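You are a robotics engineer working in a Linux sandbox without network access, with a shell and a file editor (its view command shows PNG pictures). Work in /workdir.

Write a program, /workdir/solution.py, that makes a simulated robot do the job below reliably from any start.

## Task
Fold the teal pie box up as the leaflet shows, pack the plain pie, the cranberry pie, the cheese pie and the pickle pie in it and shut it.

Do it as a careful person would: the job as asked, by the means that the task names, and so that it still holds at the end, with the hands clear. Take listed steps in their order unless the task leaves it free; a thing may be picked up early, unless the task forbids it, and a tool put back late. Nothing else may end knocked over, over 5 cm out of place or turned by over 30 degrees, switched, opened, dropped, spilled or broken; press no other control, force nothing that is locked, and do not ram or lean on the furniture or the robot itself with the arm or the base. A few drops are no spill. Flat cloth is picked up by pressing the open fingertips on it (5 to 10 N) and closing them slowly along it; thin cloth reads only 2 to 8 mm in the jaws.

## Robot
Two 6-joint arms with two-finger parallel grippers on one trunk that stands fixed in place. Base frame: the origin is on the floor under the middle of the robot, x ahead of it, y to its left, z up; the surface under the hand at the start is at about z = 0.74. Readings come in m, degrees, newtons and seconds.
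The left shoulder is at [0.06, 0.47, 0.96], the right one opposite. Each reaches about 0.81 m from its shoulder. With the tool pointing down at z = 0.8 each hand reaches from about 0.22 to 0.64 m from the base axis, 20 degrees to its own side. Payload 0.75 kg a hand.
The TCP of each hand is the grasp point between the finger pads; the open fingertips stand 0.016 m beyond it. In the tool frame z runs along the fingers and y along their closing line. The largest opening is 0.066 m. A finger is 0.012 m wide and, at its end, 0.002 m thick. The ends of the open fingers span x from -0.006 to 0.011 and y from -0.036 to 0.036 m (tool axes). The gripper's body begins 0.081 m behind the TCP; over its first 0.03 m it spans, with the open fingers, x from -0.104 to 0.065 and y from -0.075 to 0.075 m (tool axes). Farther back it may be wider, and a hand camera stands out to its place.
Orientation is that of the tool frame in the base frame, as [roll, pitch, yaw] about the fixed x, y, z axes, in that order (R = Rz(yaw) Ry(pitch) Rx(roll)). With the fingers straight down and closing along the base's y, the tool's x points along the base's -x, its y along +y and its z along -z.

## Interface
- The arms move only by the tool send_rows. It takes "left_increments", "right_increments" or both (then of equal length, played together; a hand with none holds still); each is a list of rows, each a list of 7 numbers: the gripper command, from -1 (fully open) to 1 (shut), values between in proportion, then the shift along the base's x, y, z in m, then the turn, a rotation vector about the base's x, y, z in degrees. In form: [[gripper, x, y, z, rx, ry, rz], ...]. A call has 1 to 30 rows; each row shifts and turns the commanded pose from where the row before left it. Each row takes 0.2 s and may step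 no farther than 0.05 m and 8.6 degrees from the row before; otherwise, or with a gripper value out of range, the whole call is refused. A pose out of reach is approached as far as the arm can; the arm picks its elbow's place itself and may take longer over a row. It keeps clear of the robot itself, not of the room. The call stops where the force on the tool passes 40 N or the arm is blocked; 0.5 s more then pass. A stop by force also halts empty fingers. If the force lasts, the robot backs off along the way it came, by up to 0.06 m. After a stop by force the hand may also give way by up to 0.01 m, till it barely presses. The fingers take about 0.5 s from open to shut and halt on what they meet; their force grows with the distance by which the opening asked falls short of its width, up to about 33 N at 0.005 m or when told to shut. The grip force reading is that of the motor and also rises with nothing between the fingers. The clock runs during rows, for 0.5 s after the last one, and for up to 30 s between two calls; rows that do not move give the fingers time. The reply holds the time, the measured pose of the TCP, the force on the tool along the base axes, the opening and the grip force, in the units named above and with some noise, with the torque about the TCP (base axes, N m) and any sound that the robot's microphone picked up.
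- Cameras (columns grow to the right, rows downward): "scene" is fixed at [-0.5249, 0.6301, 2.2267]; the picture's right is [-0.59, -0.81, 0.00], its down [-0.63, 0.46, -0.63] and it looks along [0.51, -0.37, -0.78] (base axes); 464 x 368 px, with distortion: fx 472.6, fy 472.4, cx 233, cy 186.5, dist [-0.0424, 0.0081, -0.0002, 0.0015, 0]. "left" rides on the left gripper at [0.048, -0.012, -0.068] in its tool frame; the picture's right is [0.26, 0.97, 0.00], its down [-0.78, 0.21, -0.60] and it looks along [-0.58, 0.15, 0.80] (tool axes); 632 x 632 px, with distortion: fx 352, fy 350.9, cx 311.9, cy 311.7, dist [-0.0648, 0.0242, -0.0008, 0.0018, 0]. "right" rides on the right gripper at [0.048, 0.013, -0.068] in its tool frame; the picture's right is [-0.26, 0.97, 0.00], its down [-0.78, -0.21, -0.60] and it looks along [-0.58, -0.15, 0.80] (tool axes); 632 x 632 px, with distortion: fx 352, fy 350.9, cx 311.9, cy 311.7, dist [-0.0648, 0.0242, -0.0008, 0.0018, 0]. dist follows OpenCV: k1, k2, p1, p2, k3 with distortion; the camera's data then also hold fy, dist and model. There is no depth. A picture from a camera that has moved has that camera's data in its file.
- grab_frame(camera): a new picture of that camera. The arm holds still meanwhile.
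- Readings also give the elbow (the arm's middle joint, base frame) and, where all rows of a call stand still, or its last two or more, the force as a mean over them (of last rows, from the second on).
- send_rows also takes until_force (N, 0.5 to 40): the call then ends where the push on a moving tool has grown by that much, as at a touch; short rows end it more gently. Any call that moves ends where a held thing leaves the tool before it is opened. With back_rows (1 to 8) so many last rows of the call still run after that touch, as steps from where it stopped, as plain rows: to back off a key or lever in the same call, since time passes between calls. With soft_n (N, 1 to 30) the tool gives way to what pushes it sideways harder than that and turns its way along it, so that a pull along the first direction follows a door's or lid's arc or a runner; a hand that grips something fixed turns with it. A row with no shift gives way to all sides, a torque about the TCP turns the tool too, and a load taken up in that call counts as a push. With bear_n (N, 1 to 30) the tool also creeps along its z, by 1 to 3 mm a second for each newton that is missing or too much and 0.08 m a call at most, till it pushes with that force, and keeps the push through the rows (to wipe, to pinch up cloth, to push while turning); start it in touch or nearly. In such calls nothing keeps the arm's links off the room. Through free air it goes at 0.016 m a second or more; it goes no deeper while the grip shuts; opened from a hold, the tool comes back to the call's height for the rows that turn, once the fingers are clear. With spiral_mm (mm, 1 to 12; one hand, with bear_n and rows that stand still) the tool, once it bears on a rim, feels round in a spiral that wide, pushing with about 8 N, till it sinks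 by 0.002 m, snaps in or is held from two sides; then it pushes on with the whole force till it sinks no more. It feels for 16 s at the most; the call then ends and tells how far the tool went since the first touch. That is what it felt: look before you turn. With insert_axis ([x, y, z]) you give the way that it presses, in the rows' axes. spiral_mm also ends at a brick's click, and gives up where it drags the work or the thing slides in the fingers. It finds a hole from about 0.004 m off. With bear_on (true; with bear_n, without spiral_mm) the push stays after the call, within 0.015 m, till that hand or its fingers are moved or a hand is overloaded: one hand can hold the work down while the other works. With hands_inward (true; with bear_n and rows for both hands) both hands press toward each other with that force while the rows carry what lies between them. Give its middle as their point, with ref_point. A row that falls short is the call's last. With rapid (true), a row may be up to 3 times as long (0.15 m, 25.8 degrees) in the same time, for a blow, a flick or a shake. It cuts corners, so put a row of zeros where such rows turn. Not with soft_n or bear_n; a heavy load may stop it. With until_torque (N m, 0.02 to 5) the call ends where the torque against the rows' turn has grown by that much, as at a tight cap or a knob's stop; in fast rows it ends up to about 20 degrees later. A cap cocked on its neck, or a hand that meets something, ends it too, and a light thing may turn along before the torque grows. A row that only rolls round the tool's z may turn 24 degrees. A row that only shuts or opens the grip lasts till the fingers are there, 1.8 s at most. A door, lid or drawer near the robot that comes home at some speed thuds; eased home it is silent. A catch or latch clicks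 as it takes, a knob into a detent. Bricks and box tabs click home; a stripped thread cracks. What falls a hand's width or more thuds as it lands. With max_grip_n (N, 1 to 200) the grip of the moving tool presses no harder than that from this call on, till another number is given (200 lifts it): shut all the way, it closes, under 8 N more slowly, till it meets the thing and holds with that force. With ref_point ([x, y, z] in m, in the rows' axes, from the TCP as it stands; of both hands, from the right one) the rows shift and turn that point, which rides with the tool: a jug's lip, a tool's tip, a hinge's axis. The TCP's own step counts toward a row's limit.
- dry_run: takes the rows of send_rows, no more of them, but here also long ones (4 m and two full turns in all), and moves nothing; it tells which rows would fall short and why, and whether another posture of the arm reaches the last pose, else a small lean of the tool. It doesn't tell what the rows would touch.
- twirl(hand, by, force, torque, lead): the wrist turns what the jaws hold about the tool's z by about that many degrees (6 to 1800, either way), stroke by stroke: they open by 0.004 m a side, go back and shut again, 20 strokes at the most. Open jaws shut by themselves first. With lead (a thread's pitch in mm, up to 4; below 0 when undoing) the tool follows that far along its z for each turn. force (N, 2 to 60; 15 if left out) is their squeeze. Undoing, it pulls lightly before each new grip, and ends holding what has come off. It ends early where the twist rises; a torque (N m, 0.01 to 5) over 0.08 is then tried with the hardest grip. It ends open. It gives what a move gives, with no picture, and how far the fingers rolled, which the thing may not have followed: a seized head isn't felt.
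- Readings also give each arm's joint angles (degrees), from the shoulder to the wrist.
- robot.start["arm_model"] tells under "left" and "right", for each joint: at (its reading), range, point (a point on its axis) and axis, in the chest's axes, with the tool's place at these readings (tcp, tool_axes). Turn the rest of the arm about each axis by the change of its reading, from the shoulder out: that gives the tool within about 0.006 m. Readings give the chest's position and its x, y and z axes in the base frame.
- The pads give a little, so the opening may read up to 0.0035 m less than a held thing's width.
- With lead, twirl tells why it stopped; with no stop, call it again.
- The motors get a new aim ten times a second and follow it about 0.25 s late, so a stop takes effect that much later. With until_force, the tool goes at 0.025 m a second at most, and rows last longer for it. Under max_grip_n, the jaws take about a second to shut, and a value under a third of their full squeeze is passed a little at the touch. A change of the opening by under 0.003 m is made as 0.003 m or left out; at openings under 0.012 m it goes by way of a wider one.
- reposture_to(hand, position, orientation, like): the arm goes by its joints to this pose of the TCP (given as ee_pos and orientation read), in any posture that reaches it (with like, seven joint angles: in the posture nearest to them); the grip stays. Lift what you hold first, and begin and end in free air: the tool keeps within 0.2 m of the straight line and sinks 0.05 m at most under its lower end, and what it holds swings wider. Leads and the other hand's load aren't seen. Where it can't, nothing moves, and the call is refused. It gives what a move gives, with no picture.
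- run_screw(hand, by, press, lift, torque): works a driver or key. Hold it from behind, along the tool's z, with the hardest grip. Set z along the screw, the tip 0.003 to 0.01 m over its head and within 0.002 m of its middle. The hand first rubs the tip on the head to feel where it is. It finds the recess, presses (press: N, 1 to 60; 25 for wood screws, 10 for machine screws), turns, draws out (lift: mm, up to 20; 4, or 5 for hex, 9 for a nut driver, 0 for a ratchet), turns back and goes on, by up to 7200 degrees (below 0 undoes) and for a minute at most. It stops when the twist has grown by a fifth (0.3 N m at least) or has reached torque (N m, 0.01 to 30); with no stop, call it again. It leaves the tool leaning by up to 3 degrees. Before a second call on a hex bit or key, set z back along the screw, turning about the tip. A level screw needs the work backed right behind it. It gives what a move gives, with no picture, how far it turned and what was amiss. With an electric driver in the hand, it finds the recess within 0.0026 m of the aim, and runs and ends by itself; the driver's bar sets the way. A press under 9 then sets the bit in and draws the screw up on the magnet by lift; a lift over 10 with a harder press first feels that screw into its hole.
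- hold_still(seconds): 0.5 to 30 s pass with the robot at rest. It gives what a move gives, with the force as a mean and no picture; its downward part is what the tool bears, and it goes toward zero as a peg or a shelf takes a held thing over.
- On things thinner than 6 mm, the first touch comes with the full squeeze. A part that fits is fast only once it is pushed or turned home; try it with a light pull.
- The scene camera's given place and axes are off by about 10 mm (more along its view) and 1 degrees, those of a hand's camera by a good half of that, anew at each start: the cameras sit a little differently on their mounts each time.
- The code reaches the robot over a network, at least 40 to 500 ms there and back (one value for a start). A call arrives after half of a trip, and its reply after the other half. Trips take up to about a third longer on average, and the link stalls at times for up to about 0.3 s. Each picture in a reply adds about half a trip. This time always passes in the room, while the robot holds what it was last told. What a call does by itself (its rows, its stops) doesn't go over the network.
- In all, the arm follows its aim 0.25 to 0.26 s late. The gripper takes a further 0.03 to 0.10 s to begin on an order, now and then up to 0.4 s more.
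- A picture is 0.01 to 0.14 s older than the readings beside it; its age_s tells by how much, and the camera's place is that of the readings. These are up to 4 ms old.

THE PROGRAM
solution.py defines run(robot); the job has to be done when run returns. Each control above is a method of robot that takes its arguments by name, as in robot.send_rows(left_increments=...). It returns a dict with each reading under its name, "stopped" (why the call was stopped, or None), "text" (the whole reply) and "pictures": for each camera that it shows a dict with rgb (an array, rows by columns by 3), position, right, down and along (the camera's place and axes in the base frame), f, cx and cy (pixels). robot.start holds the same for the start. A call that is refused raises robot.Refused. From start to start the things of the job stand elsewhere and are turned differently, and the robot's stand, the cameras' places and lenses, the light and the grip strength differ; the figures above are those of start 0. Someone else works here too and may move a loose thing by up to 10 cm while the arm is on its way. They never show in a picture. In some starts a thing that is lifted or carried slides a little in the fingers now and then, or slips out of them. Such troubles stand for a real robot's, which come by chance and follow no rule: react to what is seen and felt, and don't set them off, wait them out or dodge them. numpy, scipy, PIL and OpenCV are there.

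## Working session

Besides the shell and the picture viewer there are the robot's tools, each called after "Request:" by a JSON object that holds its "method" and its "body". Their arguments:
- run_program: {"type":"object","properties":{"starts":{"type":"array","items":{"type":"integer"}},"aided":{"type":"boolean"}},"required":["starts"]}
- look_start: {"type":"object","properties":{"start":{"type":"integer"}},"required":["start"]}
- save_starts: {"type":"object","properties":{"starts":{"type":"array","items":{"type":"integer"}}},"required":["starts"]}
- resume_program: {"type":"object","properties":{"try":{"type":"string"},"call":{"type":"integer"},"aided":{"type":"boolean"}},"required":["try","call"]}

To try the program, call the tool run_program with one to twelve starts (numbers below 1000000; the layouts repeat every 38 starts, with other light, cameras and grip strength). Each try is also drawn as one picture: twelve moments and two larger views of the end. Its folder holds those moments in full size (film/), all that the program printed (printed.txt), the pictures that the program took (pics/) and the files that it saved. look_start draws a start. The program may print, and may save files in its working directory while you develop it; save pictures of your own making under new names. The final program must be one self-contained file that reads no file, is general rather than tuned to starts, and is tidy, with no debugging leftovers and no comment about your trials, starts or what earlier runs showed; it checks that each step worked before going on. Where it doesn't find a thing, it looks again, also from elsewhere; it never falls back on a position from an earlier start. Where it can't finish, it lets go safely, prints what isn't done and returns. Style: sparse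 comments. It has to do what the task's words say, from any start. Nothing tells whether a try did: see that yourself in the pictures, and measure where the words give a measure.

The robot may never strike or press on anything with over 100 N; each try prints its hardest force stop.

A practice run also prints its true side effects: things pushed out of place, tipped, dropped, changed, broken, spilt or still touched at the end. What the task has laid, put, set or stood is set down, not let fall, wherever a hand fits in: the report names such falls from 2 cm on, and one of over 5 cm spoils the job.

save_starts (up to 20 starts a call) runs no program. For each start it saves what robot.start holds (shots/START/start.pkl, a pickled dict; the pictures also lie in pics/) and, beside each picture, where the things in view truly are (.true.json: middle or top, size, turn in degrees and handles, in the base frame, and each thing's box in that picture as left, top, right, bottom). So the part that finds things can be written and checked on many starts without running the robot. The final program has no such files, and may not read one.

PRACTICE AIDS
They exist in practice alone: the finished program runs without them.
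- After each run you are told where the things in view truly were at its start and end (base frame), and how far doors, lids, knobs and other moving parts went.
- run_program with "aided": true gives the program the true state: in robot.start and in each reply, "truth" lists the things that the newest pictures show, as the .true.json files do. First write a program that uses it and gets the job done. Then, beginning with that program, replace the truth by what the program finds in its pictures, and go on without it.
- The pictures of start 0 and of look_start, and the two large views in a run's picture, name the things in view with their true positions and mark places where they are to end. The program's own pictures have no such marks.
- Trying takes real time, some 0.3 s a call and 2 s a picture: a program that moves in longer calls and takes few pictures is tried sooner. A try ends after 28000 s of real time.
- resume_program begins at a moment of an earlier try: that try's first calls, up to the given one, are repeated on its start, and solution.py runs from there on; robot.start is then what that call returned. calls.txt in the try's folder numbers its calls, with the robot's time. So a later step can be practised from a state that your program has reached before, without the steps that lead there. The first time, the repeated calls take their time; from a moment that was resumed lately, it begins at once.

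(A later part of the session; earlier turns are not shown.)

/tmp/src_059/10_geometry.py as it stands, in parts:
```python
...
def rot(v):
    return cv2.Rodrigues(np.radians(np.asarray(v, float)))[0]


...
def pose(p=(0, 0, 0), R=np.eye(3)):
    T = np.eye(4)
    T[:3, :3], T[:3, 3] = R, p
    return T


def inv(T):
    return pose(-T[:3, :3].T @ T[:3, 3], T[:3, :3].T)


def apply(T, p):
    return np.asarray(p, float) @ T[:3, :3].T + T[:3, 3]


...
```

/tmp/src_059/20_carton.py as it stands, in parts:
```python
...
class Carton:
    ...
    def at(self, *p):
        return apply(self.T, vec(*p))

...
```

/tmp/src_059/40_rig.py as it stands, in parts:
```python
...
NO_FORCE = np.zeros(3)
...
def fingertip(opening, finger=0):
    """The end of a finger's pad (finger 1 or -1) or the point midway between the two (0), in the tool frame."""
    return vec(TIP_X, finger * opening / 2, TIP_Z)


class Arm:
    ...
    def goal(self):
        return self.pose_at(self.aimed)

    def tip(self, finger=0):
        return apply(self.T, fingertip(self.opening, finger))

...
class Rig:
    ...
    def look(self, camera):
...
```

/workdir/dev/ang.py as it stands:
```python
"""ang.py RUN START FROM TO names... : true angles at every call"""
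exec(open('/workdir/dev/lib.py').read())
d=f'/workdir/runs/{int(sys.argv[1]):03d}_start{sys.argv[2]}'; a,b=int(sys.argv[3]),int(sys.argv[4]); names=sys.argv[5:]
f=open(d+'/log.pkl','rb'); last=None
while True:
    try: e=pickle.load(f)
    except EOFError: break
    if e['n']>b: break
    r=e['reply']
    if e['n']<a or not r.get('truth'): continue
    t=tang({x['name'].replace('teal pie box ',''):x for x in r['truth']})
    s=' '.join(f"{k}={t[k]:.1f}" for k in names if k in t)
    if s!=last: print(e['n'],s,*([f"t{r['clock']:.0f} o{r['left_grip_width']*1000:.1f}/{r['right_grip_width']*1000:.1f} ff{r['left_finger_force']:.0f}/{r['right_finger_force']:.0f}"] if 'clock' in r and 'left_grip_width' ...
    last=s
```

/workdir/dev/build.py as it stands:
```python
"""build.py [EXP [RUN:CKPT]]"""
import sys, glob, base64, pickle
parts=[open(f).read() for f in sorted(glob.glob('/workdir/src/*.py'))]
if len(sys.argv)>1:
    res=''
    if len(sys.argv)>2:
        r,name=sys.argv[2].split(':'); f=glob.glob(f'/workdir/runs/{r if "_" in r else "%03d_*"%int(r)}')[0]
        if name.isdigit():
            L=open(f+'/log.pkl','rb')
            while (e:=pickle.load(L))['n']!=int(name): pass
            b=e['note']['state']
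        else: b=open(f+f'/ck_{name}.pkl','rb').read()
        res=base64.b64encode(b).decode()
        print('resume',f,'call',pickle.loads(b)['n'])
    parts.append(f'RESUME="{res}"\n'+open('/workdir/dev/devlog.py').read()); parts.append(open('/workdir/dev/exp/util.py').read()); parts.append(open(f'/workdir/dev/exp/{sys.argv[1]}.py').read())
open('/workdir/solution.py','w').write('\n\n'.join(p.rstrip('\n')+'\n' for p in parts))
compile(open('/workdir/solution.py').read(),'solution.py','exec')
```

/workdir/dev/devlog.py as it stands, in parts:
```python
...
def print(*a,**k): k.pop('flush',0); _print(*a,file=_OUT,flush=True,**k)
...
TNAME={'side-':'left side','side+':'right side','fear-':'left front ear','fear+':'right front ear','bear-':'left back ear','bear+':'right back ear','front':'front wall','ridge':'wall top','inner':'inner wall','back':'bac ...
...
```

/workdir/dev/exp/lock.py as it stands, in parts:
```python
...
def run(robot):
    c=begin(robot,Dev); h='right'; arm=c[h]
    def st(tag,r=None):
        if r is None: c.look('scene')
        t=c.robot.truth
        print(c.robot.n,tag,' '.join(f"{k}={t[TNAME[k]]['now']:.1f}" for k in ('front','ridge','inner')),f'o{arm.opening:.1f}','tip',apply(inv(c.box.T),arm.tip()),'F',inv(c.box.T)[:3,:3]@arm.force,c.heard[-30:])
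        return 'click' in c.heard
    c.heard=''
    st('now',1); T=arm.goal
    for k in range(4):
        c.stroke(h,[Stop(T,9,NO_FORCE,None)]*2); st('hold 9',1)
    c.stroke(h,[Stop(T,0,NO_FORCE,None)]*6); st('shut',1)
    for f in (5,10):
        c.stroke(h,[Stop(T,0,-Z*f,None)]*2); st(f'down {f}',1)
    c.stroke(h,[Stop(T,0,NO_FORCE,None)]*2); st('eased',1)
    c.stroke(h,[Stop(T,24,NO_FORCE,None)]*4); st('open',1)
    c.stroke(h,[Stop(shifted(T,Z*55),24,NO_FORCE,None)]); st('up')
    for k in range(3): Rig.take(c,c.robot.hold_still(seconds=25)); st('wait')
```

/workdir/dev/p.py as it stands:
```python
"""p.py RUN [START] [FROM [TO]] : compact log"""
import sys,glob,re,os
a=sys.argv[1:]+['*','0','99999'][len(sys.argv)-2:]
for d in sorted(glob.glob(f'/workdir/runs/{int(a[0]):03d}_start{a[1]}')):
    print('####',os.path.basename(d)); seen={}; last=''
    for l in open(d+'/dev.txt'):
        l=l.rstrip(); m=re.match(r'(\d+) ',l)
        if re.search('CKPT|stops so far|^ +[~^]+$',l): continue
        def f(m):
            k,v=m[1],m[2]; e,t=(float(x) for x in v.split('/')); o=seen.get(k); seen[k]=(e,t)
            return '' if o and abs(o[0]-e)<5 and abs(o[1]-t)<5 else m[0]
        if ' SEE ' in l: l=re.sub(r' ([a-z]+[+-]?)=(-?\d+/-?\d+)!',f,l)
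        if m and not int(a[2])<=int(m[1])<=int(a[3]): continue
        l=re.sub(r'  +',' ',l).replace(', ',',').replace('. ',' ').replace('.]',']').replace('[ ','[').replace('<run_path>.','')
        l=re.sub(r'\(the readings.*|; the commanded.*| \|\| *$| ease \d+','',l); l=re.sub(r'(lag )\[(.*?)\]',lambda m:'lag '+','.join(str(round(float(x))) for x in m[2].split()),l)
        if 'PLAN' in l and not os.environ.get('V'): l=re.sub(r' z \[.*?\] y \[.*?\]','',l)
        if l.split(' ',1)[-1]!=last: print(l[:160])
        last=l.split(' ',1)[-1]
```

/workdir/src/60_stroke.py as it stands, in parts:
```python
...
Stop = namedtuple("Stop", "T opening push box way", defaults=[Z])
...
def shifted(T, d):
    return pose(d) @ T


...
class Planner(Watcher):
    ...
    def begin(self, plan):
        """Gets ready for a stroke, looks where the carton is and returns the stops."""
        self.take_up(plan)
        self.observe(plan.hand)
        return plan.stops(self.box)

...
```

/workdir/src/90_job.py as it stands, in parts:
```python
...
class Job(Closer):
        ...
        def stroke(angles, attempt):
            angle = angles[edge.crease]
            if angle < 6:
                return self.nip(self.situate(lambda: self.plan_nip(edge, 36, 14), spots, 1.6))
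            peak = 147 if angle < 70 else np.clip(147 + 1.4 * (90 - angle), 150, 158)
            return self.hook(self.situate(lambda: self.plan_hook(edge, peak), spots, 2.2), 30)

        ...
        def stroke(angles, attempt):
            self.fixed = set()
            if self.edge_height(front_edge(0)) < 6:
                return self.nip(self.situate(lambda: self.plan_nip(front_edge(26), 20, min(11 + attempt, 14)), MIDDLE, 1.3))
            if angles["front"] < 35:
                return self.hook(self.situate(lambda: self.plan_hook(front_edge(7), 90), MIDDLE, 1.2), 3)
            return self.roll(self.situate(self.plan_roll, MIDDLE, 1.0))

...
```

```bash
cd /workdir && cat > dev/exp/lock2.py <<'E'
QUICK=1
def run(robot):
    c=begin(robot,Dev); h='right'; arm=c[h]
    def st(tag,r=None):
        if r is None: c.look('scene')
        t=c.robot.truth
        print(c.robot.n,tag,' '.join(f"{k}={t[TNAME[k]]['now']:.1f}" for k in ('front','ridge','inner')),f'o{arm.opening:.1f}','tip',apply(inv(c.box.T),arm.tip()),'F',inv(c.box.T)[:3,:3]@arm.force,c.heard[-30:])
        return 'click' in c.heard
    c.heard=''
    st('now',1); R=arm.goal[:3,:3]; u=apply(inv(c.box.T)@arm.goal,fingertip(0))[0]
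    T=pose(c.box.at(u,-88,11)-R@fingertip(0),R)
    c.stroke(h,[Stop(T,0,NO_FORCE,None)]*8); st('shut',1)
    for f in (14,10,7,5,3,1.5):
        c.stroke(h,[Stop(T,0,NO_FORCE,None)]*10,max_grip_n=f); done=st(f'force {f}',1)
        if done: break
    if not done:
        c.stroke(h,[Stop(T,0,NO_FORCE,None)]*8,max_grip_n=14); st('shut',1)
        for a in (3,6,9,12):
            R2=c.box.T[:3,:3]@rot(-X*a)@c.box.T[:3,:3].T@R
            c.stroke(h,[Stop(pose(c.box.at(u,-88,11)-R2@fingertip(0),R2),0,NO_FORCE,None)]*4); done=st(f'shear {a}',1)
    c.stroke(h,[Stop(T,24,NO_FORCE,None)]*4,max_grip_n=200); st('open',1)
    c.stroke(h,[Stop(shifted(T,Z*55),24,NO_FORCE,None)]); st('up')
E
python3 dev/build.py lock2 062_start0:246
```

```text
resume /workdir/runs/062_start0 call 246
```

Request:
{"method": "resume_program", "body": {"try": "062_start0", "call": 246, "aided": true}}

```text
start 0: the program ran to its end; ended at 630 s after 15 calls; force stops 0; side effects: pie box is still touched; picture: runs/064_start0/film.png
truly, at the start (base frame, m): teal pie box middle [0.44, 0.121, 0.741], turned 34.0 degrees; plain pie middle [0.435, -0.241, 0.76], turned 179.0 degrees; teal pie box inside top [0.439, 0.122, 0.743], turned 34.0 degrees; cranberry pie middle [0.347, -0.239, 0.76], turned -141.0 degrees; cheese pie middle [0.433, -0.329, 0.76], turned -101.0 degrees; pickle pie middle [0.345, -0.327, 0.76], turned -61.0 degrees; pie tray middle [0.39, -0.284, 0.744], turned 179.0 degrees; teal pie box left side middle [0.349, 0.06, 0.741], turned to 0.0 degrees (shut 90.0, open 0.0); teal pie box left back ear middle [0.286, 0.154, 0.741], turned to 0.0 degrees (shut 90.0, open 0.0); teal pie box left front ear middle [0.414, -0.037, 0.741], turned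 to -0.0 degrees (shut 90.0, open 0.0); teal pie box back wall middle [0.376, 0.216, 0.741], turned to -0.0 degrees (shut 90.0, open 0.0); teal pie box front wall middle [0.503, 0.026, 0.741], turned to -0.0 degrees (shut 90.0, open 0.0); teal pie box wall top middle [0.518, 0.004, 0.741], turned to -0.0 degrees (shut 90.0, open 0.0); teal pie box left lid wing middle [0.231, 0.253, 0.741], turned to 0.0 degrees (shut 90.0, open 0.0); teal pie box inner wall middle [0.532, -0.017, 0.741], turned to 0.0 degrees (shut 90.0, open 0.0); teal pie box lid middle [0.315, 0.306, 0.741], turned to -0.0 degrees (shut 90.0, open 0.0)
truly, at the end (base frame, m): teal pie box middle [0.386, 0.04, 0.741], turned 1.0 degrees; plain pie middle [0.435, -0.241, 0.76], turned 179.0 degrees; teal pie box inside top [0.386, 0.041, 0.743], turned 1.0 degrees; cranberry pie middle [0.347, -0.239, 0.76], turned -141.0 degrees; cheese pie middle [0.433, -0.329, 0.76], turned -101.0 degrees; pickle pie middle [0.345, -0.327, 0.76], turned -61.0 degrees; teal pie box inner wall middle [0.388, -0.055, 0.787], turned to 62.3 degrees (shut 90.0, open 0.0); teal pie box wall top middle [0.388, -0.078, 0.78], turned to 56.9 degrees (shut 90.0, open 0.0); teal pie box front wall middle [0.388, -0.066, 0.759], turned to 52.2 degrees (shut 90.0, open 0.0); teal pie box back wall middle [0.384, 0.154, 0.741], turned to 0.0 degrees (shut 90.0, open 0.0); teal pie box right side middle [0.472, 0.041, 0.764], turned to 90.3 degrees (shut 90.0, open 0.0); teal pie box left side middle [0.299, 0.038, 0.764], turned to 90.4 degrees (shut 90.0, open 0.0); teal pie box left back ear middle [0.282, 0.146, 0.764], turned to -36.6 degrees (shut 90.0, open 0.0); teal pie box lid middle [0.382, 0.263, 0.741], turned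 to -0.0 degrees (shut 90.0, open 0.0); teal pie box right lid wing middle [0.481, 0.268, 0.742], turned to 0.1 degrees (shut 90.0, open 0.0); teal pie box left lid wing middle [0.282, 0.264, 0.742], turned to 0.0 degrees (shut 90.0, open 0.0)
truly, parts that move: teal pie box left side turns from 90 (shut) to 0 (open) degrees: 0 at the start, 0 to 90.5 on the way, 90.4 at the end; teal pie box left back ear turns from 90 (shut) to 0 (open) degrees: 0 at the start, -36.6 to 0 on the way, -36.6 at the end; teal pie box left front ear turns from 90 (shut) to 0 (open) degrees: -0 at the start, -0 to -0 on the way, -0 at the end; teal pie box back wall turns from 90 (shut) to 0 (open) degrees: -0 at the start, -0 to -0 on the way, 0 at the end; teal pie box front wall turns from 90 (shut) to 0 (open) degrees: -0 at the start, -0 to 90.6 on the way, 52.2 at the end; teal pie box wall top turns from 90 (shut) to 0 (open) degrees: -0 at the start, -0 to 87.2 on the way, 56.9 at the end; teal pie box left lid wing turns from 90 (shut) to 0 (open) degrees: 0 at the start, 0 to 0 on the way, 0 at the end; teal pie box inner wall turns from 90 (shut) to 0 (open) degrees: 0 at the start, 0 to 109.8 on the way, 62.3 at the end
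```

```bash
cd /workdir && cat runs/064_start0/dev.txt | cut -c1-170; python3 dev/ang.py 64 0 0 999 front ridge inner; python3 dev/ang.py 63 0 0 999 front ridge inner
```

```text
246 now front=88.5 ridge=87.2 inner=75.7 o19.0 tip [  1.1 -83.   16.4] F [ 5.1  8.1 -1.3] 
247 shut front=88.7 ridge=78.4 inner=89.4 o15.9 tip [  0.9 -84.6  16.6] F [2.4 3.3 1.2] 
248 force 14 front=88.7 ridge=77.6 inner=90.7 o15.9 tip [  0.8 -84.8  16.6] F [ 1.2  2.  -2.1] 
249 force 10 front=88.7 ridge=77.2 inner=91.3 o15.9 tip [  0.8 -84.8  16.7] F [ 1.5  2.8 -2.5] 
250 force 7 front=88.7 ridge=77.0 inner=91.6 o15.9 tip [  0.7 -84.9  16.6] F [ 0.6  2.2 -2. ] 
251 force 5 front=88.7 ridge=76.8 inner=91.9 o15.9 tip [  0.7 -84.9  16.6] F [ 1.8  2.4 -2.6] 
252 force 3 front=88.7 ridge=76.8 inner=92.0 o16.1 tip [  0.7 -84.9  16.6] F [ 3.5  7.3 -0.8] 
253 force 1.5 front=88.7 ridge=76.8 inner=92.0 o16.1 tip [  0.7 -84.9  16.6] F [4.2 6.5 0. ] 
254 shut front=89.0 ridge=72.8 inner=99.0 o13.5 tip [  0.5 -85.6  16.6] F [-1.2 -2.7 -5.3] 
255 shear 3 front=90.0 ridge=70.6 inner=102.1 o13.5 tip [  0.9 -85.7  16.4] F [-6.3 -9.5 11.7] 
256 shear 6 front=90.5 ridge=69.6 inner=103.3 o13.8 tip [  1.1 -85.8  16.1] F [-6.  -7.5  9.5] 
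257 shear 9 front=90.6 ridge=69.4 inner=103.8 o14.3 tip [  1.1 -86.1  15.8] F [-5.1 -8.3  9.4] 
258 shear 12 front=90.6 ridge=68.5 inner=109.8 o13.0 tip [  1.3 -88.5  15.3] F [ -8.  -11.    9.4] 
259 open front=88.7 ridge=73.8 inner=94.4 o24.4 tip [ -3.9 -86.4   7.8] F [ 6.5  9.6 -5. ] 
261 up front=52.2 ridge=56.9 inner=62.3 o24.2 tip [  0.7 -89.2  63.1] F [ 1.8  1.  -3.1] 
0 front=88.5 ridge=87.2 inner=75.7 t597 o65.5/19.0 ff0/25
247 front=88.7 ridge=78.4 inner=89.4 t599 o65.5/15.9 ff0/27
248 front=88.7 ridge=77.6 inner=90.7 t602 o65.5/15.9 ff0/14
249 front=88.7 ridge=77.2 inner=91.3 t604 o65.5/15.9 ff0/10
250 front=88.7 ridge=77.0 inner=91.6 t607 o65.5/15.9 ff0/6
251 front=88.7 ridge=76.8 inner=91.9 t610 o65.5/15.9 ff0/7
252 front=88.7 ridge=76.8 inner=92.0 t612 o65.5/16.1 ff0/4
254 front=89.0 ridge=72.8 inner=99.0 t618 o65.5/13.5 ff0/12
255 front=90.0 ridge=70.6 inner=102.1 t619 o65.5/13.5 ff0/12
256 front=90.5 ridge=69.6 inner=103.3 t621 o65.5/13.8 ff0/13
257 front=90.6 ridge=69.4 inner=103.8 t623 o65.5/14.3 ff0/15
258 front=90.6 ridge=68.5 inner=109.8 t624 o65.5/13.0 ff0/11
259 front=88.7 ridge=73.8 inner=94.4 t626 o65.5/24.4 ff0/1
260 front=52.2 ridge=56.9 inner=62.3 t629 o65.5/24.2 ff0/0
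0 front=88.5 ridge=87.2 inner=75.7 t597 o65.5/19.0 ff0/25
247 front=88.5 ridge=85.6 inner=78.1 t598 o65.5/18.5 ff0/19
248 front=88.5 ridge=84.8 inner=79.3 t600 o65.5/18.2 ff0/18
249 front=89.2 ridge=77.1 inner=90.8 t602 o65.5/15.6 ff0/30
250 front=88.7 ridge=76.9 inner=91.8 t603 o65.5/15.3 ff0/18
251 front=89.8 ridge=69.7 inner=108.6 t605 o65.8/10.1 ff0/3
252 front=89.8 ridge=69.7 inner=108.5 t606 o65.8/9.9 ff0/5
253 front=89.8 ridge=69.6 inner=108.6 t607 o65.8/9.9 ff0/5
257 front=90.0 ridge=70.7 inner=109.4 t614 o65.8/8.3 ff0/27
258 front=90.0 ridge=70.8 inner=109.3 t616 o65.8/8.3 ff0/27
259 front=89.8 ridge=69.7 inner=108.4 t617 o65.8/10.1 ff0/6
260 front=89.8 ridge=69.7 inner=108.5 t619 o65.8/10.1 ff0/5
262 front=89.8 ridge=69.7 inner=108.6 t622 o65.8/10.1 ff0/5
263 front=89.9 ridge=70.9 inner=109.2 t624 o65.8/8.6 ff0/14
264 front=89.9 ridge=71.0 inner=109.1 t626 o65.8/8.6 ff0/14
265 front=89.7 ridge=69.7 inner=108.4 t627 o65.8/23.7 ff0/0
266 front=89.7 ridge=69.7 inner=108.3 t630 o65.8/23.7 ff0/0
```

```bash
cd /workdir && python3 - <<'E'
s=open('dev/exp/lock2.py').read()
s=s.replace("""    c.stroke(h,[Stop(T,0,NO_FORCE,None)]*8); st('shut',1)
    for f""","""    for k in range(4):
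        c.stroke(h,[Stop(T,arm.opening+4,NO_FORCE,None)]*3+[Stop(T,0,NO_FORCE,None)]*7); st('shut',1)
        if arm.opening<9.5: break
    for f""")
open('dev/exp/lock2.py','w').write(s)
E
python3 dev/build.py lock2 062_start0:246
```

```text
resume /workdir/runs/062_start0 call 246
```

Request:
{"method": "resume_program", "body": {"try": "062_start0", "call": 246, "aided": true}}

```text
start 0: the program ran to its end; ended at 633 s after 16 calls; force stops 0; side effects: pie box is still touched; picture: runs/065_start0/film.png
truly, at the start (base frame, m): teal pie box middle [0.44, 0.121, 0.741], turned 34.0 degrees; plain pie middle [0.435, -0.241, 0.76], turned 179.0 degrees; teal pie box inside top [0.439, 0.122, 0.743], turned 34.0 degrees; cranberry pie middle [0.347, -0.239, 0.76], turned -141.0 degrees; cheese pie middle [0.433, -0.329, 0.76], turned -101.0 degrees; pickle pie middle [0.345, -0.327, 0.76], turned -61.0 degrees; pie tray middle [0.39, -0.284, 0.744], turned 179.0 degrees; teal pie box left side middle [0.349, 0.06, 0.741], turned to 0.0 degrees (shut 90.0, open 0.0); teal pie box left back ear middle [0.286, 0.154, 0.741], turned to 0.0 degrees (shut 90.0, open 0.0); teal pie box left front ear middle [0.414, -0.037, 0.741], turned to -0.0 degrees (shut 90.0, open 0.0); teal pie box back wall middle [0.376, 0.216, 0.741], turned to -0.0 degrees (shut 90.0, open 0.0); teal pie box front wall middle [0.503, 0.026, 0.741], turned to -0.0 degrees (shut 90.0, open 0.0); teal pie box wall top middle [0.518, 0.004, 0.741], turned to -0.0 degrees (shut 90.0, open 0.0); teal pie box left lid wing middle [0.231, 0.253, 0.741], turned to 0.0 degrees (shut 90.0, open 0.0); teal pie box inner wall middle [0.532, -0.017, 0.741], turned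 to 0.0 degrees (shut 90.0, open 0.0); teal pie box lid middle [0.315, 0.306, 0.741], turned to -0.0 degrees (shut 90.0, open 0.0)
truly, at the end (base frame, m): teal pie box middle [0.386, 0.04, 0.741], turned 1.0 degrees; plain pie middle [0.435, -0.241, 0.76], turned 179.0 degrees; teal pie box inside top [0.386, 0.042, 0.743], turned 1.0 degrees; cranberry pie middle [0.347, -0.239, 0.76], turned -141.0 degrees; cheese pie middle [0.433, -0.329, 0.76], turned -101.0 degrees; pickle pie middle [0.345, -0.327, 0.76], turned -61.0 degrees; teal pie box wall top middle [0.388, -0.049, 0.787], turned to 79.2 degrees (shut 90.0, open 0.0); teal pie box inner wall middle [0.388, -0.045, 0.766], turned to 99.7 degrees (shut 90.0, open 0.0); teal pie box front wall middle [0.388, -0.052, 0.764], turned to 89.5 degrees (shut 90.0, open 0.0); teal pie box back wall middle [0.384, 0.154, 0.741], turned to 0.0 degrees (shut 90.0, open 0.0); teal pie box right side middle [0.472, 0.041, 0.764], turned to 90.4 degrees (shut 90.0, open 0.0); teal pie box left side middle [0.3, 0.038, 0.764], turned to 90.5 degrees (shut 90.0, open 0.0); teal pie box left back ear middle [0.282, 0.147, 0.764], turned to -36.6 degrees (shut 90.0, open 0.0); teal pie box lid middle [0.382, 0.263, 0.742], turned to -0.0 degrees (shut 90.0, open 0.0); teal pie box right lid wing middle [0.481, 0.268, 0.742], turned to 0.1 degrees (shut 90.0, open 0.0); teal pie box left lid wing middle [0.282, 0.264, 0.742], turned to 0.0 degrees (shut 90.0, open 0.0)
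truly, parts that move: teal pie box left side turns from 90 (shut) to 0 (open) degrees: 0 at the start, 0 to 90.5 on the way, 90.5 at the end; teal pie box left back ear turns from 90 (shut) to 0 (open) degrees: 0 at the start, -36.6 to 0 on the way, -36.6 at the end; teal pie box left front ear turns from 90 (shut) to 0 (open) degrees: -0 at the start, -0 to -0 on the way, -0 at the end; teal pie box back wall turns from 90 (shut) to 0 (open) degrees: -0 at the start, -0 to -0 on the way, 0 at the end; teal pie box front wall turns from 90 (shut) to 0 (open) degrees: -0 at the start, -0 to 90.6 on the way, 89.5 at the end; teal pie box wall top turns from 90 (shut) to 0 (open) degrees: -0 at the start, -0 to 87.2 on the way, 79.2 at the end; teal pie box left lid wing turns from 90 (shut) to 0 (open) degrees: 0 at the start, 0 to 0 on the way, 0 at the end; teal pie box inner wall turns from 90 (shut) to 0 (open) degrees: 0 at the start, 0 to 109.4 on the way, 99.7 at the end
```

```bash
cd /workdir && cat runs/065_start0/dev.txt | cut -c1-170; python3 dev/ang.py 65 0 0 999 front ridge inner | cut -d' ' -f1,6-
```

```text
246 now front=88.5 ridge=87.2 inner=75.7 o19.0 tip [  1.1 -83.   16.4] F [ 5.1  8.1 -1.3] 
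247 shut front=90.1 ridge=71.3 inner=100.1 o13.3 tip [  0.5 -85.6  16.4] F [1.6 1.8 3.7] 
248 shut front=90.0 ridge=70.7 inner=109.4 o8.3 tip [  1.7 -88.   15.6] F [1.9 2.5 0. ] 
249 force 14 front=89.9 ridge=70.8 inner=109.3 o8.6 tip [  1.6 -88.   15.6] F [ 1.6  2.2 -0.5] 
250 force 10 front=89.9 ridge=70.8 inner=109.3 o8.6 tip [  1.6 -87.9  15.6] F [1.2 3.2 0.5] 
251 force 7 front=89.9 ridge=70.9 inner=109.2 o8.8 tip [  1.5 -87.9  15.6] F [1.8 1.4 0.5] 
252 force 5 front=89.9 ridge=70.9 inner=109.2 o8.8 tip [  1.5 -87.9  15.6] F [ 1.2  2.1 -0.4] 
253 force 3 front=89.9 ridge=71.1 inner=109.0 o9.1 tip [  1.5 -87.8  15.6] F [1.4 2.1 0.5] 
254 force 1.5 front=89.9 ridge=71.2 inner=108.9 o9.1 tip [  1.5 -87.8  15.6] F [ 0.8  2.  -0.1] 
255 shut front=89.9 ridge=71.3 inner=108.9 o8.6 tip [  1.4 -87.7  15.6] F [1.5 3.4 0.1] 
256 shear 3 front=90.5 ridge=74.8 inner=105.5 o8.8 tip [  1.9 -87.7  15.6] F [-6.6 -9.4  9.9] 
257 shear 6 front=90.5 ridge=78.6 inner=101.8 o9.1 tip [  1.7 -87.8  15.2] F [-4.7 -8.4  8.8] 
258 ! heard: click, click
258 shear 9 front=90.6 ridge=79.4 inner=101.0 o10.1 tip [  2.  -88.3  15. ] F [ -7.8 -11.    9.9] heard: click, click
259 shear 12 front=90.6 ridge=79.4 inner=101.0 o11.7 tip [  2.1 -88.9  14.7] F [ -9.  -11.7   9.6] heard: click, click
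260 open front=89.5 ridge=79.2 inner=99.7 o23.9 tip [ -0.3 -89.7   7.7] F [ 6.2  7.4 -2.6] heard: click, click
262 up front=89.5 ridge=79.2 inner=99.7 o23.9 tip [ -0.8 -88.2  63. ] F [-0.4  1.1 -4.3] heard: click, click
0 o65.5/19.0 ff0/25
247 o65.5/13.3 ff0/32
248 o65.5/8.3 ff0/33
249 o65.5/8.6 ff0/14
251 o65.5/8.8 ff0/7
253 o65.5/9.1 ff0/4
254 o65.5/9.1 ff0/4
255 o65.5/8.6 ff0/12
256 o65.5/8.8 ff0/12
257 o65.5/9.1 ff0/13
258 o65.5/10.1 ff0/17
260 o65.5/23.9 ff0/0
```

```bash
cd /workdir; python3 dev/p.py 62 8 385 | cut -c1-150; python3 dev/p.py 62 20 544 | cut -c1-150
```

```text
#### 062_start8
385 PLAN 0.31 l+0 at [-88,27,38]
393 SEE l [351,78] 7 || bear-=82 bear+=83 inner=61 back=42 lid=15 box=350,79,7
393 PLAN 1.13 l+0 at [111,201,168] hold [0,10]
400 moved l [-3.3 3.1] -0.6 fear-=84 box=350,79,8
404 peak side-=86 wing+=122 box=349,78,8 lag 1,0,1
409 SEE l [352,79] 8 front=104/51! back=41/43 lid=17/nan wing+=69/nan || ridge=54
409 PLAN 0.50 l+0 at [86,205,164] hold [0,10]
413 ! stopped in row 26 (left hand): the held thing left the tool
414 ! stopped in row 2 (left hand): the held thing left the tool
416 ! stopped in row 4 (left hand): the held thing left the tool
417 ! stopped in row 6 (left hand): the held thing left the tool
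418 ! stopped in row 2 (left hand): the held thing left the tool
419 peak side+=86 bear-=81 bear+=82 back=39 lid=18 wing+=153 box=348,78,8 lag 0,0,0
425 SEE l [351,77] 8 back=41/42 lid=19/nan wing+=95/nan || fear+=84 bear-=82 box=349,76,8
425 == the lid's wing- is not folded in
425 PLAN 0.54 l+0 at [-115,202,161] hold [0,10]
432 peak bear-=81 bear+=81 back=39 lid=21 wing-=122 box=349,75,9 lag -2,2,1
437 SEE l [356,77] 9 back=40/39 lid=17/nan side+=91/86! wing-=68/69 || box=348,75,9
437 SLIDE to [385,40] 0
440 PLAN 0.36 l+0 at [-89,27,38]
449 SEE l [386,40] 0 || side-=85 inner=60 lid=17 wing+=95 box=380,40,0
449 PLAN 1.64 l+0 at [-84,207,164] hold [0,10]
456 ! stopped in row 28 (left hand): the held thing left the tool
457 ! stopped in row 4 (left hand): the held thing left the tool
460 peak back=37 lid=20 wing-=162 box=380,38,0 lag 3,0,2
466 SEE l [386,39] 0 back=38/40 lid=18/nan wing-=96/97 || box=380,38,-1
466 == the lid's flap is not folded in
466 PLAN 0.66 l+0 at [3,243,202] hold [0,10]
472 peak back=22 lid=12 flap=105 box=380,38,0 lag 0,1,0
478 SEE l [381,39] 0 back=32/31 lid=12/12 flap=58/57
479 SLIDE to [355,20] 8
481 PLAN 0.32 l+0 at [-89,27,38]
491 SEE l [359,21] 8 || side-=84 fear-=82 ridge=53 box=352,20,8
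491 CARRY plain [373,-303,775] [372,-303,760]
491 PLAN 3.75 r+0 at [-31,-323,30]
497 astray the plain pie is not in the fingers
507 CARRY plain [375,-301,775] [372,-302,760]
507 PLAN 3.75 r+0 at [-29,-321,30]
525 CARRY cranberry [288,-287,775] [285,-288,760]
525 PLAN 3.40 r+0 at [-116,-293,30]
541 CARRY cheese [359,-388,775] [357,-390,760]
541 PLAN 3.60 r+0 at [-50,-407,29]
559 CARRY pickle [273,-374,775] [270,-375,760]
559 PLAN 3.54 r+0 at [-135,-376,29]
566 astray the pickle pie is not in the fingers
572 CARRY pickle [273,-374,775] [269,-375,760]
572 PLAN 3.54 r+0 at [-135,-376,29]
578 astray the pickle pie is not in the fingers
584 CARRY pickle [272,-374,775] [269,-375,760]
584 PLAN 3.54 r+0 at [-135,-376,29]
601 == the lid is not shut
601 FAILED shutting the lid Trouble('no way to reach the lid')
604 END lid=12 wing-=97 wing+=95 flap=57 box=352,20,8 real 2088
#### 062_start20
544 SEE l [382,43] 2 back=41/43 lid=19/nan wing+=96/nan
544 == the lid's wing- is not folded in
544 PLAN 0.59 l+0 at [-115,203,161] hold [0,-16]
554 peak lid=15 wing-=121 lag 0,4,-1
560 SEE l [383,42] 2 back=42/44 lid=17/nan wing-=68/nan
560 SLIDE to [385,40] -8
565 PLAN 0.25 l+0 at [-91,27,38]
573 SEE l [386,40] -7 || side-=83 back=43 lid=16 wing-=69 wing+=94 box=378,41,-8
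573 PLAN 1.06 l+0 at [-83,198,171] hold [0,10]
582 ! stopped in row 4 (left hand): the held thing left the tool
584 peak back=40 lid=21 wing-=163 lag 1,0,1
590 SEE l [388,40] -7 back=40/40 lid=18/nan wing-=96/98 || ridge=52 box=378,40,-8
590 == the lid's flap is not folded in
590 PLAN 0.66 l+0 at [3,236,207] hold [0,10]
595 peak back=18 lid=18 flap=104 lag 0,-1,0
602 SEE l [384,39] -7 back=28/28 lid=17/nan flap=58/58 || fear+=81
603 SLIDE to [340,0] 0
606 PLAN 0.53 l+0 at [-91,27,38]
617 SEE l [341,1] 0 || side-=82 lid=16 box=332,2,0
617 CARRY plain [418,-320,775] [414,-319,760]
617 PLAN 3.33 r+0 at [75,-316,28]
636 CARRY cranberry [404,-233,775] [399,-232,760]
636 PLAN 2.65 r+0 at [67,-236,29]
655 CARRY cheese [333,-335,775] [328,-334,760]
655 PLAN 2.90 r+0 at [-5,-334,30]
673 CARRY pickle [317,-249,775] [365,-265,760]
673 PLAN 3.16 r+0 at [-22,-247,29]
675 astray the pickle pie is not where it was
684 CARRY pickle [370,-265,775] [365,-265,760]
684 PLAN 3.17 r+0 at [32,-264,29]
696 moved r [-2.1 10.9] -0.0
705 == the lid is not shut
705 PLAN 0.66 l+1 at [3,233,73]
707 moved l [-5.6 -9 ] -1.4
707 PLAN 0.38 r+0 at [3,-108,45]
711 moved r [7.8 -15 ] 1.7
716 RECOVER Astray: the carton is not where it was
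742 FAILED shutting the lid Trouble(Astray('the carton was not made out'))
746 END lid=20 wing-=98 wing+=93 flap=58 box=327,22,2 real 2275
```

```bash
cd /workdir && python3 dev/p.py 62 24 | cut -c1-130; python3 dev/p.py 62 31 | cut -c1-130; python3 dev/nips.py 62 | cut -c1-200; cat dev/nips.py
```

```text
#### 062_start24
43 == the side+ wall is not up
43 PLAN 1.97 l-1 at [122,4,22] hold [-39,-33]
57 drive False lag 28,18,0 side+=4 box=321,183,-6
59 SEE l [312,184] -6 side+=4/4 fear+=1/nan bear+=1/0
59 SLIDE to [340,180] -6
61 PLAN 0.34 l+0 at [3,46,18]
71 SEE l [337,176] -6 || box=344,174,-6
71 PLAN 2.18 l+1 at [123,-64,24] hold [-39,-81]
88 drive True lag 2,0,-4 side+=33 box=343,175,-6
91 SEE l [336,177] -6 side+=13/12 fear+=-0/0 bear+=0/0
91 PLAN 2.26 l-1 at [118,2,22] hold [-39,-81]
109 peak side+=143 fear+=-18 bear+=-18 box=342,175,-5 lag 0,1,-4
113 SEE l [333,176] -5 side+=92/92 fear+=-33/-32 bear+=-32/-32
113 == the side- wall is not up
113 SLIDE to [325,180] 24
115 PLAN 0.26 l+0 at [85,27,38]
127 SEE l [323,180] 23 || side+=91 box=331,179,23
127 PLAN 2.91 r+1 at [-121,-59,23] hold [43,-50]
144 drive False lag -55,41,-6 side-=19
151 SEE r [326,180] 24 side-=18/19 fear-=-15/0! bear-=-0/0 || box=331,179,24
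151 RECOVER Astray: no way to reach the carton
160 SEE l [326,180] 24 side-=19/19 fear-=1/0 bear-=0/0
160 RECOVER Astray: no way to reach the carton
165 SEE l [324,180] 24 side-=19/19 fear-=1/nan bear-=-0/0
165 RECOVER Astray: no way to reach the carton
170 SEE l [324,180] 24 side-=19/19 fear-=1/0 bear-=-0/0
170 RECOVER Astray: no way to reach the carton
175 SEE l [324,180] 24 side-=19/19 fear-=1/nan bear-=-0/0
175 RECOVER Astray: no way to reach the carton
180 SEE l [324,180] 24 side-=19/19 fear-=1/0 bear-=-0/0
180 RECOVER Astray: no way to reach the carton
185 SEE l [324,180] 24 side-=19/19 fear-=1/nan bear-=-0/0
185 RECOVER Astray: no way to reach the carton
190 SEE l [324,180] 24 side-=19/19 fear-=1/0 bear-=-0/0
190 RECOVER Astray: no way to reach the carton
195 SEE l [324,180] 24 side-=19/19 fear-=1/nan bear-=-0/0
195 FAILED folding up the sides Trouble('the side- wall is not up')
198 END side+=91 bear+=-32 box=331,179,24 real 747
#### 062_start31
67 == the side+ wall is not up
67 SLIDE to [385,60] 14
69 PLAN 0.38 l+0 at [4,45,20]
77 SEE l [430,106] 11 || box=420,106,11
77 PLAN 2.27 l+1 at [122,-2,23] hold [-44,-7]
87 moved l [-0.2 -4.4] -0.4 box=420,105,11
96 drive False lag 64,37,8 box=417,104,11
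99 SEE l [426,103] 11 side+=-0/0 fear+=-0/0 bear+=-0/0
99 PLAN 1.63 l-1 at [121,5,21] hold [-44,-7]
110 drive False lag 67,39,8 box=416,103,11
115 SEE l [426,104] 12 side+=0/0 fear+=0/0 bear+=-0/0
115 PLAN 1.80 l-1 at [121,60,21] hold [-44,-7]
126 drive False lag 52,31,8 side+=1 box=414,104,12
129 SEE l [424,103] 13 side+=1/1 fear+=1/nan bear+=-0/0
129 PLAN 2.06 l+1 at [121,5,22] hold [-44,-7]
143 drive True lag 1,-1,-3 side+=33 box=414,104,13
146 SEE l [422,101] 13 side+=12/11 fear+=0/nan bear+=-0/0
146 PLAN 1.67 l-1 at [121,9,23] hold [-44,-7]
164 peak side+=143 fear+=-18 bear+=-18 box=413,104,13 lag -4,-1,-6
172 SEE l [421,104] 13 side+=92/93 fear+=-36/nan bear+=-34/-34
172 == the side- wall is not up
172 PLAN 1.49 r-1 at [-122,-1,22] hold [13,2]
184 ! stopped in row 5 (left hand): the force on the tool passed its limit at 40 N 
184 RECOVER Astray: stopped in row 5 (left hand): the force on the tool passed its limit at 40 N 
193 SEE l [428,105] 15 side-=1/0 fear-=1/nan bear-=0/0 || box=418,105,15
193 PLAN 1.57 r+1 at [-122,4,23] hold [10,27]
205 drive False lag -55,36,-11 fear+=-34 box=418,104,15
208 SEE r [429,105] 15 side-=1/0 fear-=1/0 bear-=0/0
208 PLAN 1.82 r-1 at [-121,-2,22] hold [10,27]
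218 drive False lag -64,43,-9 box=418,104,14
221 SEE r [429,106] 15 side-=2/0 fear-=1/0 bear-=0/0
221 PLAN 1.85 r+1 at [-122,4,23] hold [10,27]
234 drive False lag -70,53,-11 box=419,104,15
238 SEE r [429,106] 15 side-=1/0 fear-=1/0 bear-=1/0
238 SLIDE to [430,80] 24
241 PLAN 0.31 l+0 at [83,30,38]
252 SEE l [428,78] 24 || side+=92 box=419,81,23
252 PLAN 1.64 r+1 at [-123,1,24] hold [11,28]
268 drive False lag -47,44,-12 box=419,80,23
271 SEE r [429,82] 24 side-=1/0 fear-=1/0 bear-=0/0
271 PLAN 1.69 r-1 at [-124,-5,24] hold [13,2]
286 drive False lag -48,46,-10 box=420,80,23
289 SEE r [430,82] 24 side-=1/0 fear-=1/0 bear-=1/0
289 PLAN 1.93 r-1 at [-124,-5,24] hold [13,2]
299 drive False lag -49,45,-10
302 SEE r [430,82] 24 side-=1/0 fear-=1/0 bear-=0/0
302 PLAN 1.95 r+1 at [-121,-4,23] hold [13,2]
314 drive False lag -45,40,-7 box=421,80,23
316 SEE r [428,81] 24 side-=1/0 fear-=0/0 bear-=-0/0 || box=420,80,23
316 SLIDE to [415,100] 32
318 PLAN 0.32 l+0 at [83,27,38]
328 SEE l [413,97] 32 || box=405,99,32
328 PLAN 1.63 r-1 at [-121,1,21] hold [12,27]
343 drive False lag -36,43,-1 side-=2 box=406,99,32
345 SEE r [416,101] 32 side-=4/2 fear-=1/0 bear-=1/0
345 FAILED folding up the sides Trouble('the side- wall is not up')
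351 END bear+=-34 box=403,99,31 real 1067
lead 1.7 drop 2.7 near +1 _start0 55 l-1 at 132 -4 4 lean 13 roll 16 ask 7 P14 F 16,-0,0 | z7 in2 F18; z10 in0 F20; z13 in0 F20; True side+=34 box=439,121,34
lead 1.8 drop 2.2 near +1 _start0 106 r-1 at -132 64 4 lean 17 roll 13 ask 7 P14 F 19,-1,-1 | z5 in2 F12; z7 in-0 F18; z8 in-2 F10; False side-=10 box=438,119,34
lead 1.9 drop 1.1 near +0 _start0 182 r-1 at -2 -185 4 lean 13 roll 7 ask 10 P11 F 16,2,5 | z11 in1 F13; z21 in-0 F14; z34 in2 F14; False ridge=34 inner=-1
lead 1.2 drop 3.6 near +0 _start0 290 l+1 at -33 346 4 lean 16 roll 22 ask -1 P8 F 10,-7,4 | z31 in1 F9; z56 in1 F10; z82 in1 F9; True ridge=55 inner=72
lead 1.1 drop 2.9 near -1 start20 75 l-1 at 132 57 3 lean 11 roll 18 ask 3 P14 F 14,-4,7 | z8 in3 F17; z11 in1 F25; z13 in1 F23; False side+=6 box=343,71,-10
lead 1.1 drop 2.9 near -1 start20 92 l-1 at 131 58 4 lean 12 roll 18 ask 3 P14 F 13,-4,5 | z7 in3 F18; z11 in1 F23; z14 in2 F20; True side+=32
lead 1.7 drop 1.8 near +1 start20 152 r-1 at -132 67 3 lean 18 roll 11 ask 7 P14 F 16,2,0 | z3 in3 F12; z6 in-0 F14; z10 in-1 F14; False
lead 1.7 drop 4.0 near +1 start20 170 r+1 at -132 63 4 lean 12 roll -25 ask 6 P14 F 16,1,-2 | z5 in3 F13; z7 in0 F14; z9 in-1 F16; True side-=30 box=422,58,24
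lead 0.8 drop 3.7 near +0 start20 259 r-1 at -3 -185 4 lean 16 roll 23 ask -2 P11 F 16,4,3 | z11 in1 F12; z23 in0 F11; z34 in1 F12; False ridge=35 inner=2
lead 1.0 drop 3.8 near +0 start20 483 l+1 at -37 347 4 lean 16 roll 23 ask 1 P8 F 11,-4,8 | z30 in1 F9; z54 in0 F10; z82 in0 F9; True front=50 lid=44
lead 1.1 drop 3.6 near +1 start24 51 l-1 at 131 -4 4 lean 17 roll 22 ask 0 P14 F 16,-1,4 | z8 in4 F19; z12 in1 F22; z15 in2 F24; False side+=4 box=321,183,-6
lead 2.7 drop 3.7 near +1 start24 80 l+1 at 132 -64 4 lean 16 roll -23 ask 11 P14 F 14,-2,7 | z9 in3 F19; z11 in1 F21; z14 in1 F22; True side+=33 box=343,175,-6
lead 3.6 drop 6.0 near -1 start24 136 r+1 at -133 -56 6 lean 13 roll -39 ask 18 P14 F 18,0,-1 | z6 in2 F14; z7 in0 F16; z12 in-2 F16; False side-=19
lead 1.8 drop 3.9 near +1 start31 90 l+1 at 131 -2 5 lean 13 roll -24 ask 6 P14 F 15,-4,5 | z6 in5 F18; z12 in1 F24; z13 in1 F25; False box=417,104,11
lead 2.2 drop 4.9 near +1 start31 104 l-1 at 133 -2 6 lean 16 roll 31 ask 6 P14 F 17,-3,9 | z8 in1 F22; z11 in0 F22; z16 in0 F23; False box=416,103,11
lead 1.2 drop 1.2 near -1 start31 120 l-1 at 131 59 3 lean 12 roll 7 ask 6 P14 F 16,-3,4 | z7 in3 F22; z9 in1 F22; z12 in0 F21; False side+=1 box=414,104,12
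lead 2.1 drop 6.9 near +1 start31 135 l+1 at 132 -2 7 lean 14 roll -46 ask 4 P14 F 16,-5,8 | z11 in2 F21; z14 in1 F22; z16 in1 F20; True side+=33 box=414,104,13
lead 1.1 drop 2.5 near +1 start31 201 r+1 at -132 8 2 lean 16 roll -15 ask 3 P14 F 12,8,-2 | z5 in1 F13; z7 in0 F13; z26 in55 F-3; False fear+=-34 box=418,104,15
lead 1.2 drop 2.4 near +1 start31 213 r-1 at -132 7 2 lean 16 roll 14 ask 3 P14 F 13,4,3 | z3 in2 F12; z7 in-1 F14; z11 in-1 F14; False box=418,104,14
lead 1.1 drop 2.4 near +1 start31 229 r+1 at -132 6 2 lean 15 roll -14 ask 3 P14 F 16,2,-1 | z3 in1 F13; z7 in-0 F15; z11 in-2 F14; False box=419,104,15
lead 1.2 drop 1.0 near +1 start31 263 r+1 at -132 -0 1 lean 20 roll 6 ask -5 P14 F 16,1,-1 | z3 in1 F15; z7 in-0 F14; z11 in-1 F13; False box=419,80,23
lead 1.2 drop 1.0 near +1 start31 281 r-1 at -131 -1 1 lean 20 roll -6 ask -5 P14 F 17,-0,-2 | z2 in2 F14; z7 in-0 F16; z10 in-1 F14; False box=420,80,23
lead 1.2 drop 0.9 near +1 start31 294 r-1 at -132 -0 1 lean 21 roll -6 ask -5 P14 F 17,2,-2 | z3 in1 F17; z5 in-0 F15; z10 in-1 F15; False
lead 2.4 drop 6.8 near +1 start31 308 r+1 at -132 5 4 lean 15 roll -45 ask 5 P14 F 16,1,1 | z5 in2 F7; z9 in-0 F14; z12 in-1 F15; False box=421,80,23
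lead 1.8 drop 1.0 near +1 start31 337 r-1 at -132 4 1 lean 13 roll 6 ask 10 P14 F 18,0,-2 | z2 in2 F17; z3 in-1 F17; z6 in-2 F16; False side-=2 box=406,99,32
lead 0.8 drop 2.1 near +1 _start8 97 l+1 at 132 6 3 lean 16 roll 13 ask -1 P14 F 19,7,2 | z5 in2 F19; z9 in0 F19; z13 in0 F20; True side+=36 box=270,69,32
lead 1.1 drop 1.4 near -1 _start8 148 r-1 at -130 -57 4 lean 12 roll 8 ask 5 P14 F 18,-0,0 | z5 in4 F15; z6 in0 F16; z9 in-1 F17; True side-=44 box=351,79,26
lead 0.9 drop 1.5 near +0 _start8 239 r-1 at -3 -185 4 lean 20 roll 9 ask 2 P11 F 15,0,6 | z11 in1 F13; z22 in1 F14; z34 in3 F12; False ridge=33 inner=-1
lead 1.6 drop 2.1 near +0 _start8 348 l+1 at 27 353 2 lean 17 roll 12 ask -6 P8 F 17,-8,16 | z27 in1 F9; z53 in0 F11; z81 in1 F11; True fear-=88 flap=3
"""nips.py RUN : one line for each nip"""
exec(open('/workdir/dev/lib.py').read())
import re
I=lambda v:' '.join(f'{x:.0f}' for x in v)
for d in sorted(_g.glob(f'/workdir/runs/{int(sys.argv[1]):03d}_start*')):
    txt=open(d+'/dev.txt').read().splitlines(); L={}
    f=open(d+'/log.pkl','rb')
    while True:
        try: e=pickle.load(f)
        except EOFError: break
        if 'left_ee_pos' in e['reply'] and e['note']: L[e['n']]=(e['reply'],e['note']['state'])
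    def arm(n,h):
        r,st=L[n]; st=pickle.loads(st); A=Arm(h,r); j=A.joints,A.opening,A.force; A.__dict__.update(st['arms'][h]); A.joints,A.opening,A.force=j; return A,st['box'][0]
    plan=None
    for l in txt:
        if ' PLAN ' in l: plan=l.split()
        if ' drive ' in l and plan and float(re.findall(r'-?\d+',' '.join(plan[5:8]))[2])<40 and 'peak' not in l:
            h={'l':'left','r':'right'}[plan[3][0]]; n0,n1=int(plan[0]),int(l.split()[0])
            ns=[n for n in range(n0,n1+1) if n in L]
            k=next((n for n in ns if np.linalg.norm(arm(n,h)[0].push[:2])>5.5),None)
            if k is None: continue
            A,B=arm(k,h); u=unit(A.push*[1,1,0]); pad=-A.finger*A.T[:3,1]; w=np.cross(Z,u)
            if A.tip(A.finger)[2]>TABLE+9: continue
            xa=A.T[:3,0]*(-1 if A.T[2,0]>0 else 1); tb=apply(inv(B),A.tip(A.finger)); toward=-np.sign(tb[1])*B[:3,1]@xa
            s=f"lead {9.6*xa@u:.1f} drop {-9.6*xa[2]:.1f} near {toward:+.0f} {d[-7:]} {k} {plan[3]} at {I(apply(inv(B),A.tip(A.finger)))} lean {np.degrees(np.arcsin(pad[2])):.0f} roll {np.degrees(np.arcsin(A.T[2,0])):.0f} ask {atan(pad@w,pad@u):.0f} P{A.push@u:.0f} F {-A.force@u:.0f},{A.force@w:.0f},{A.force[2]:.0f} |"
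            for n in [n for n in ns if n>k][:3]:
                C,_=arm(n,h); s+=f" z{C.tip(C.finger)[2]-TABLE:.0f} in{-C.lag@u:.0f} F{-C.force@u:.0f};"
            print(s,' '.join(re.sub(r'lag \[.*?\]','',l).split()[2:5]))
```

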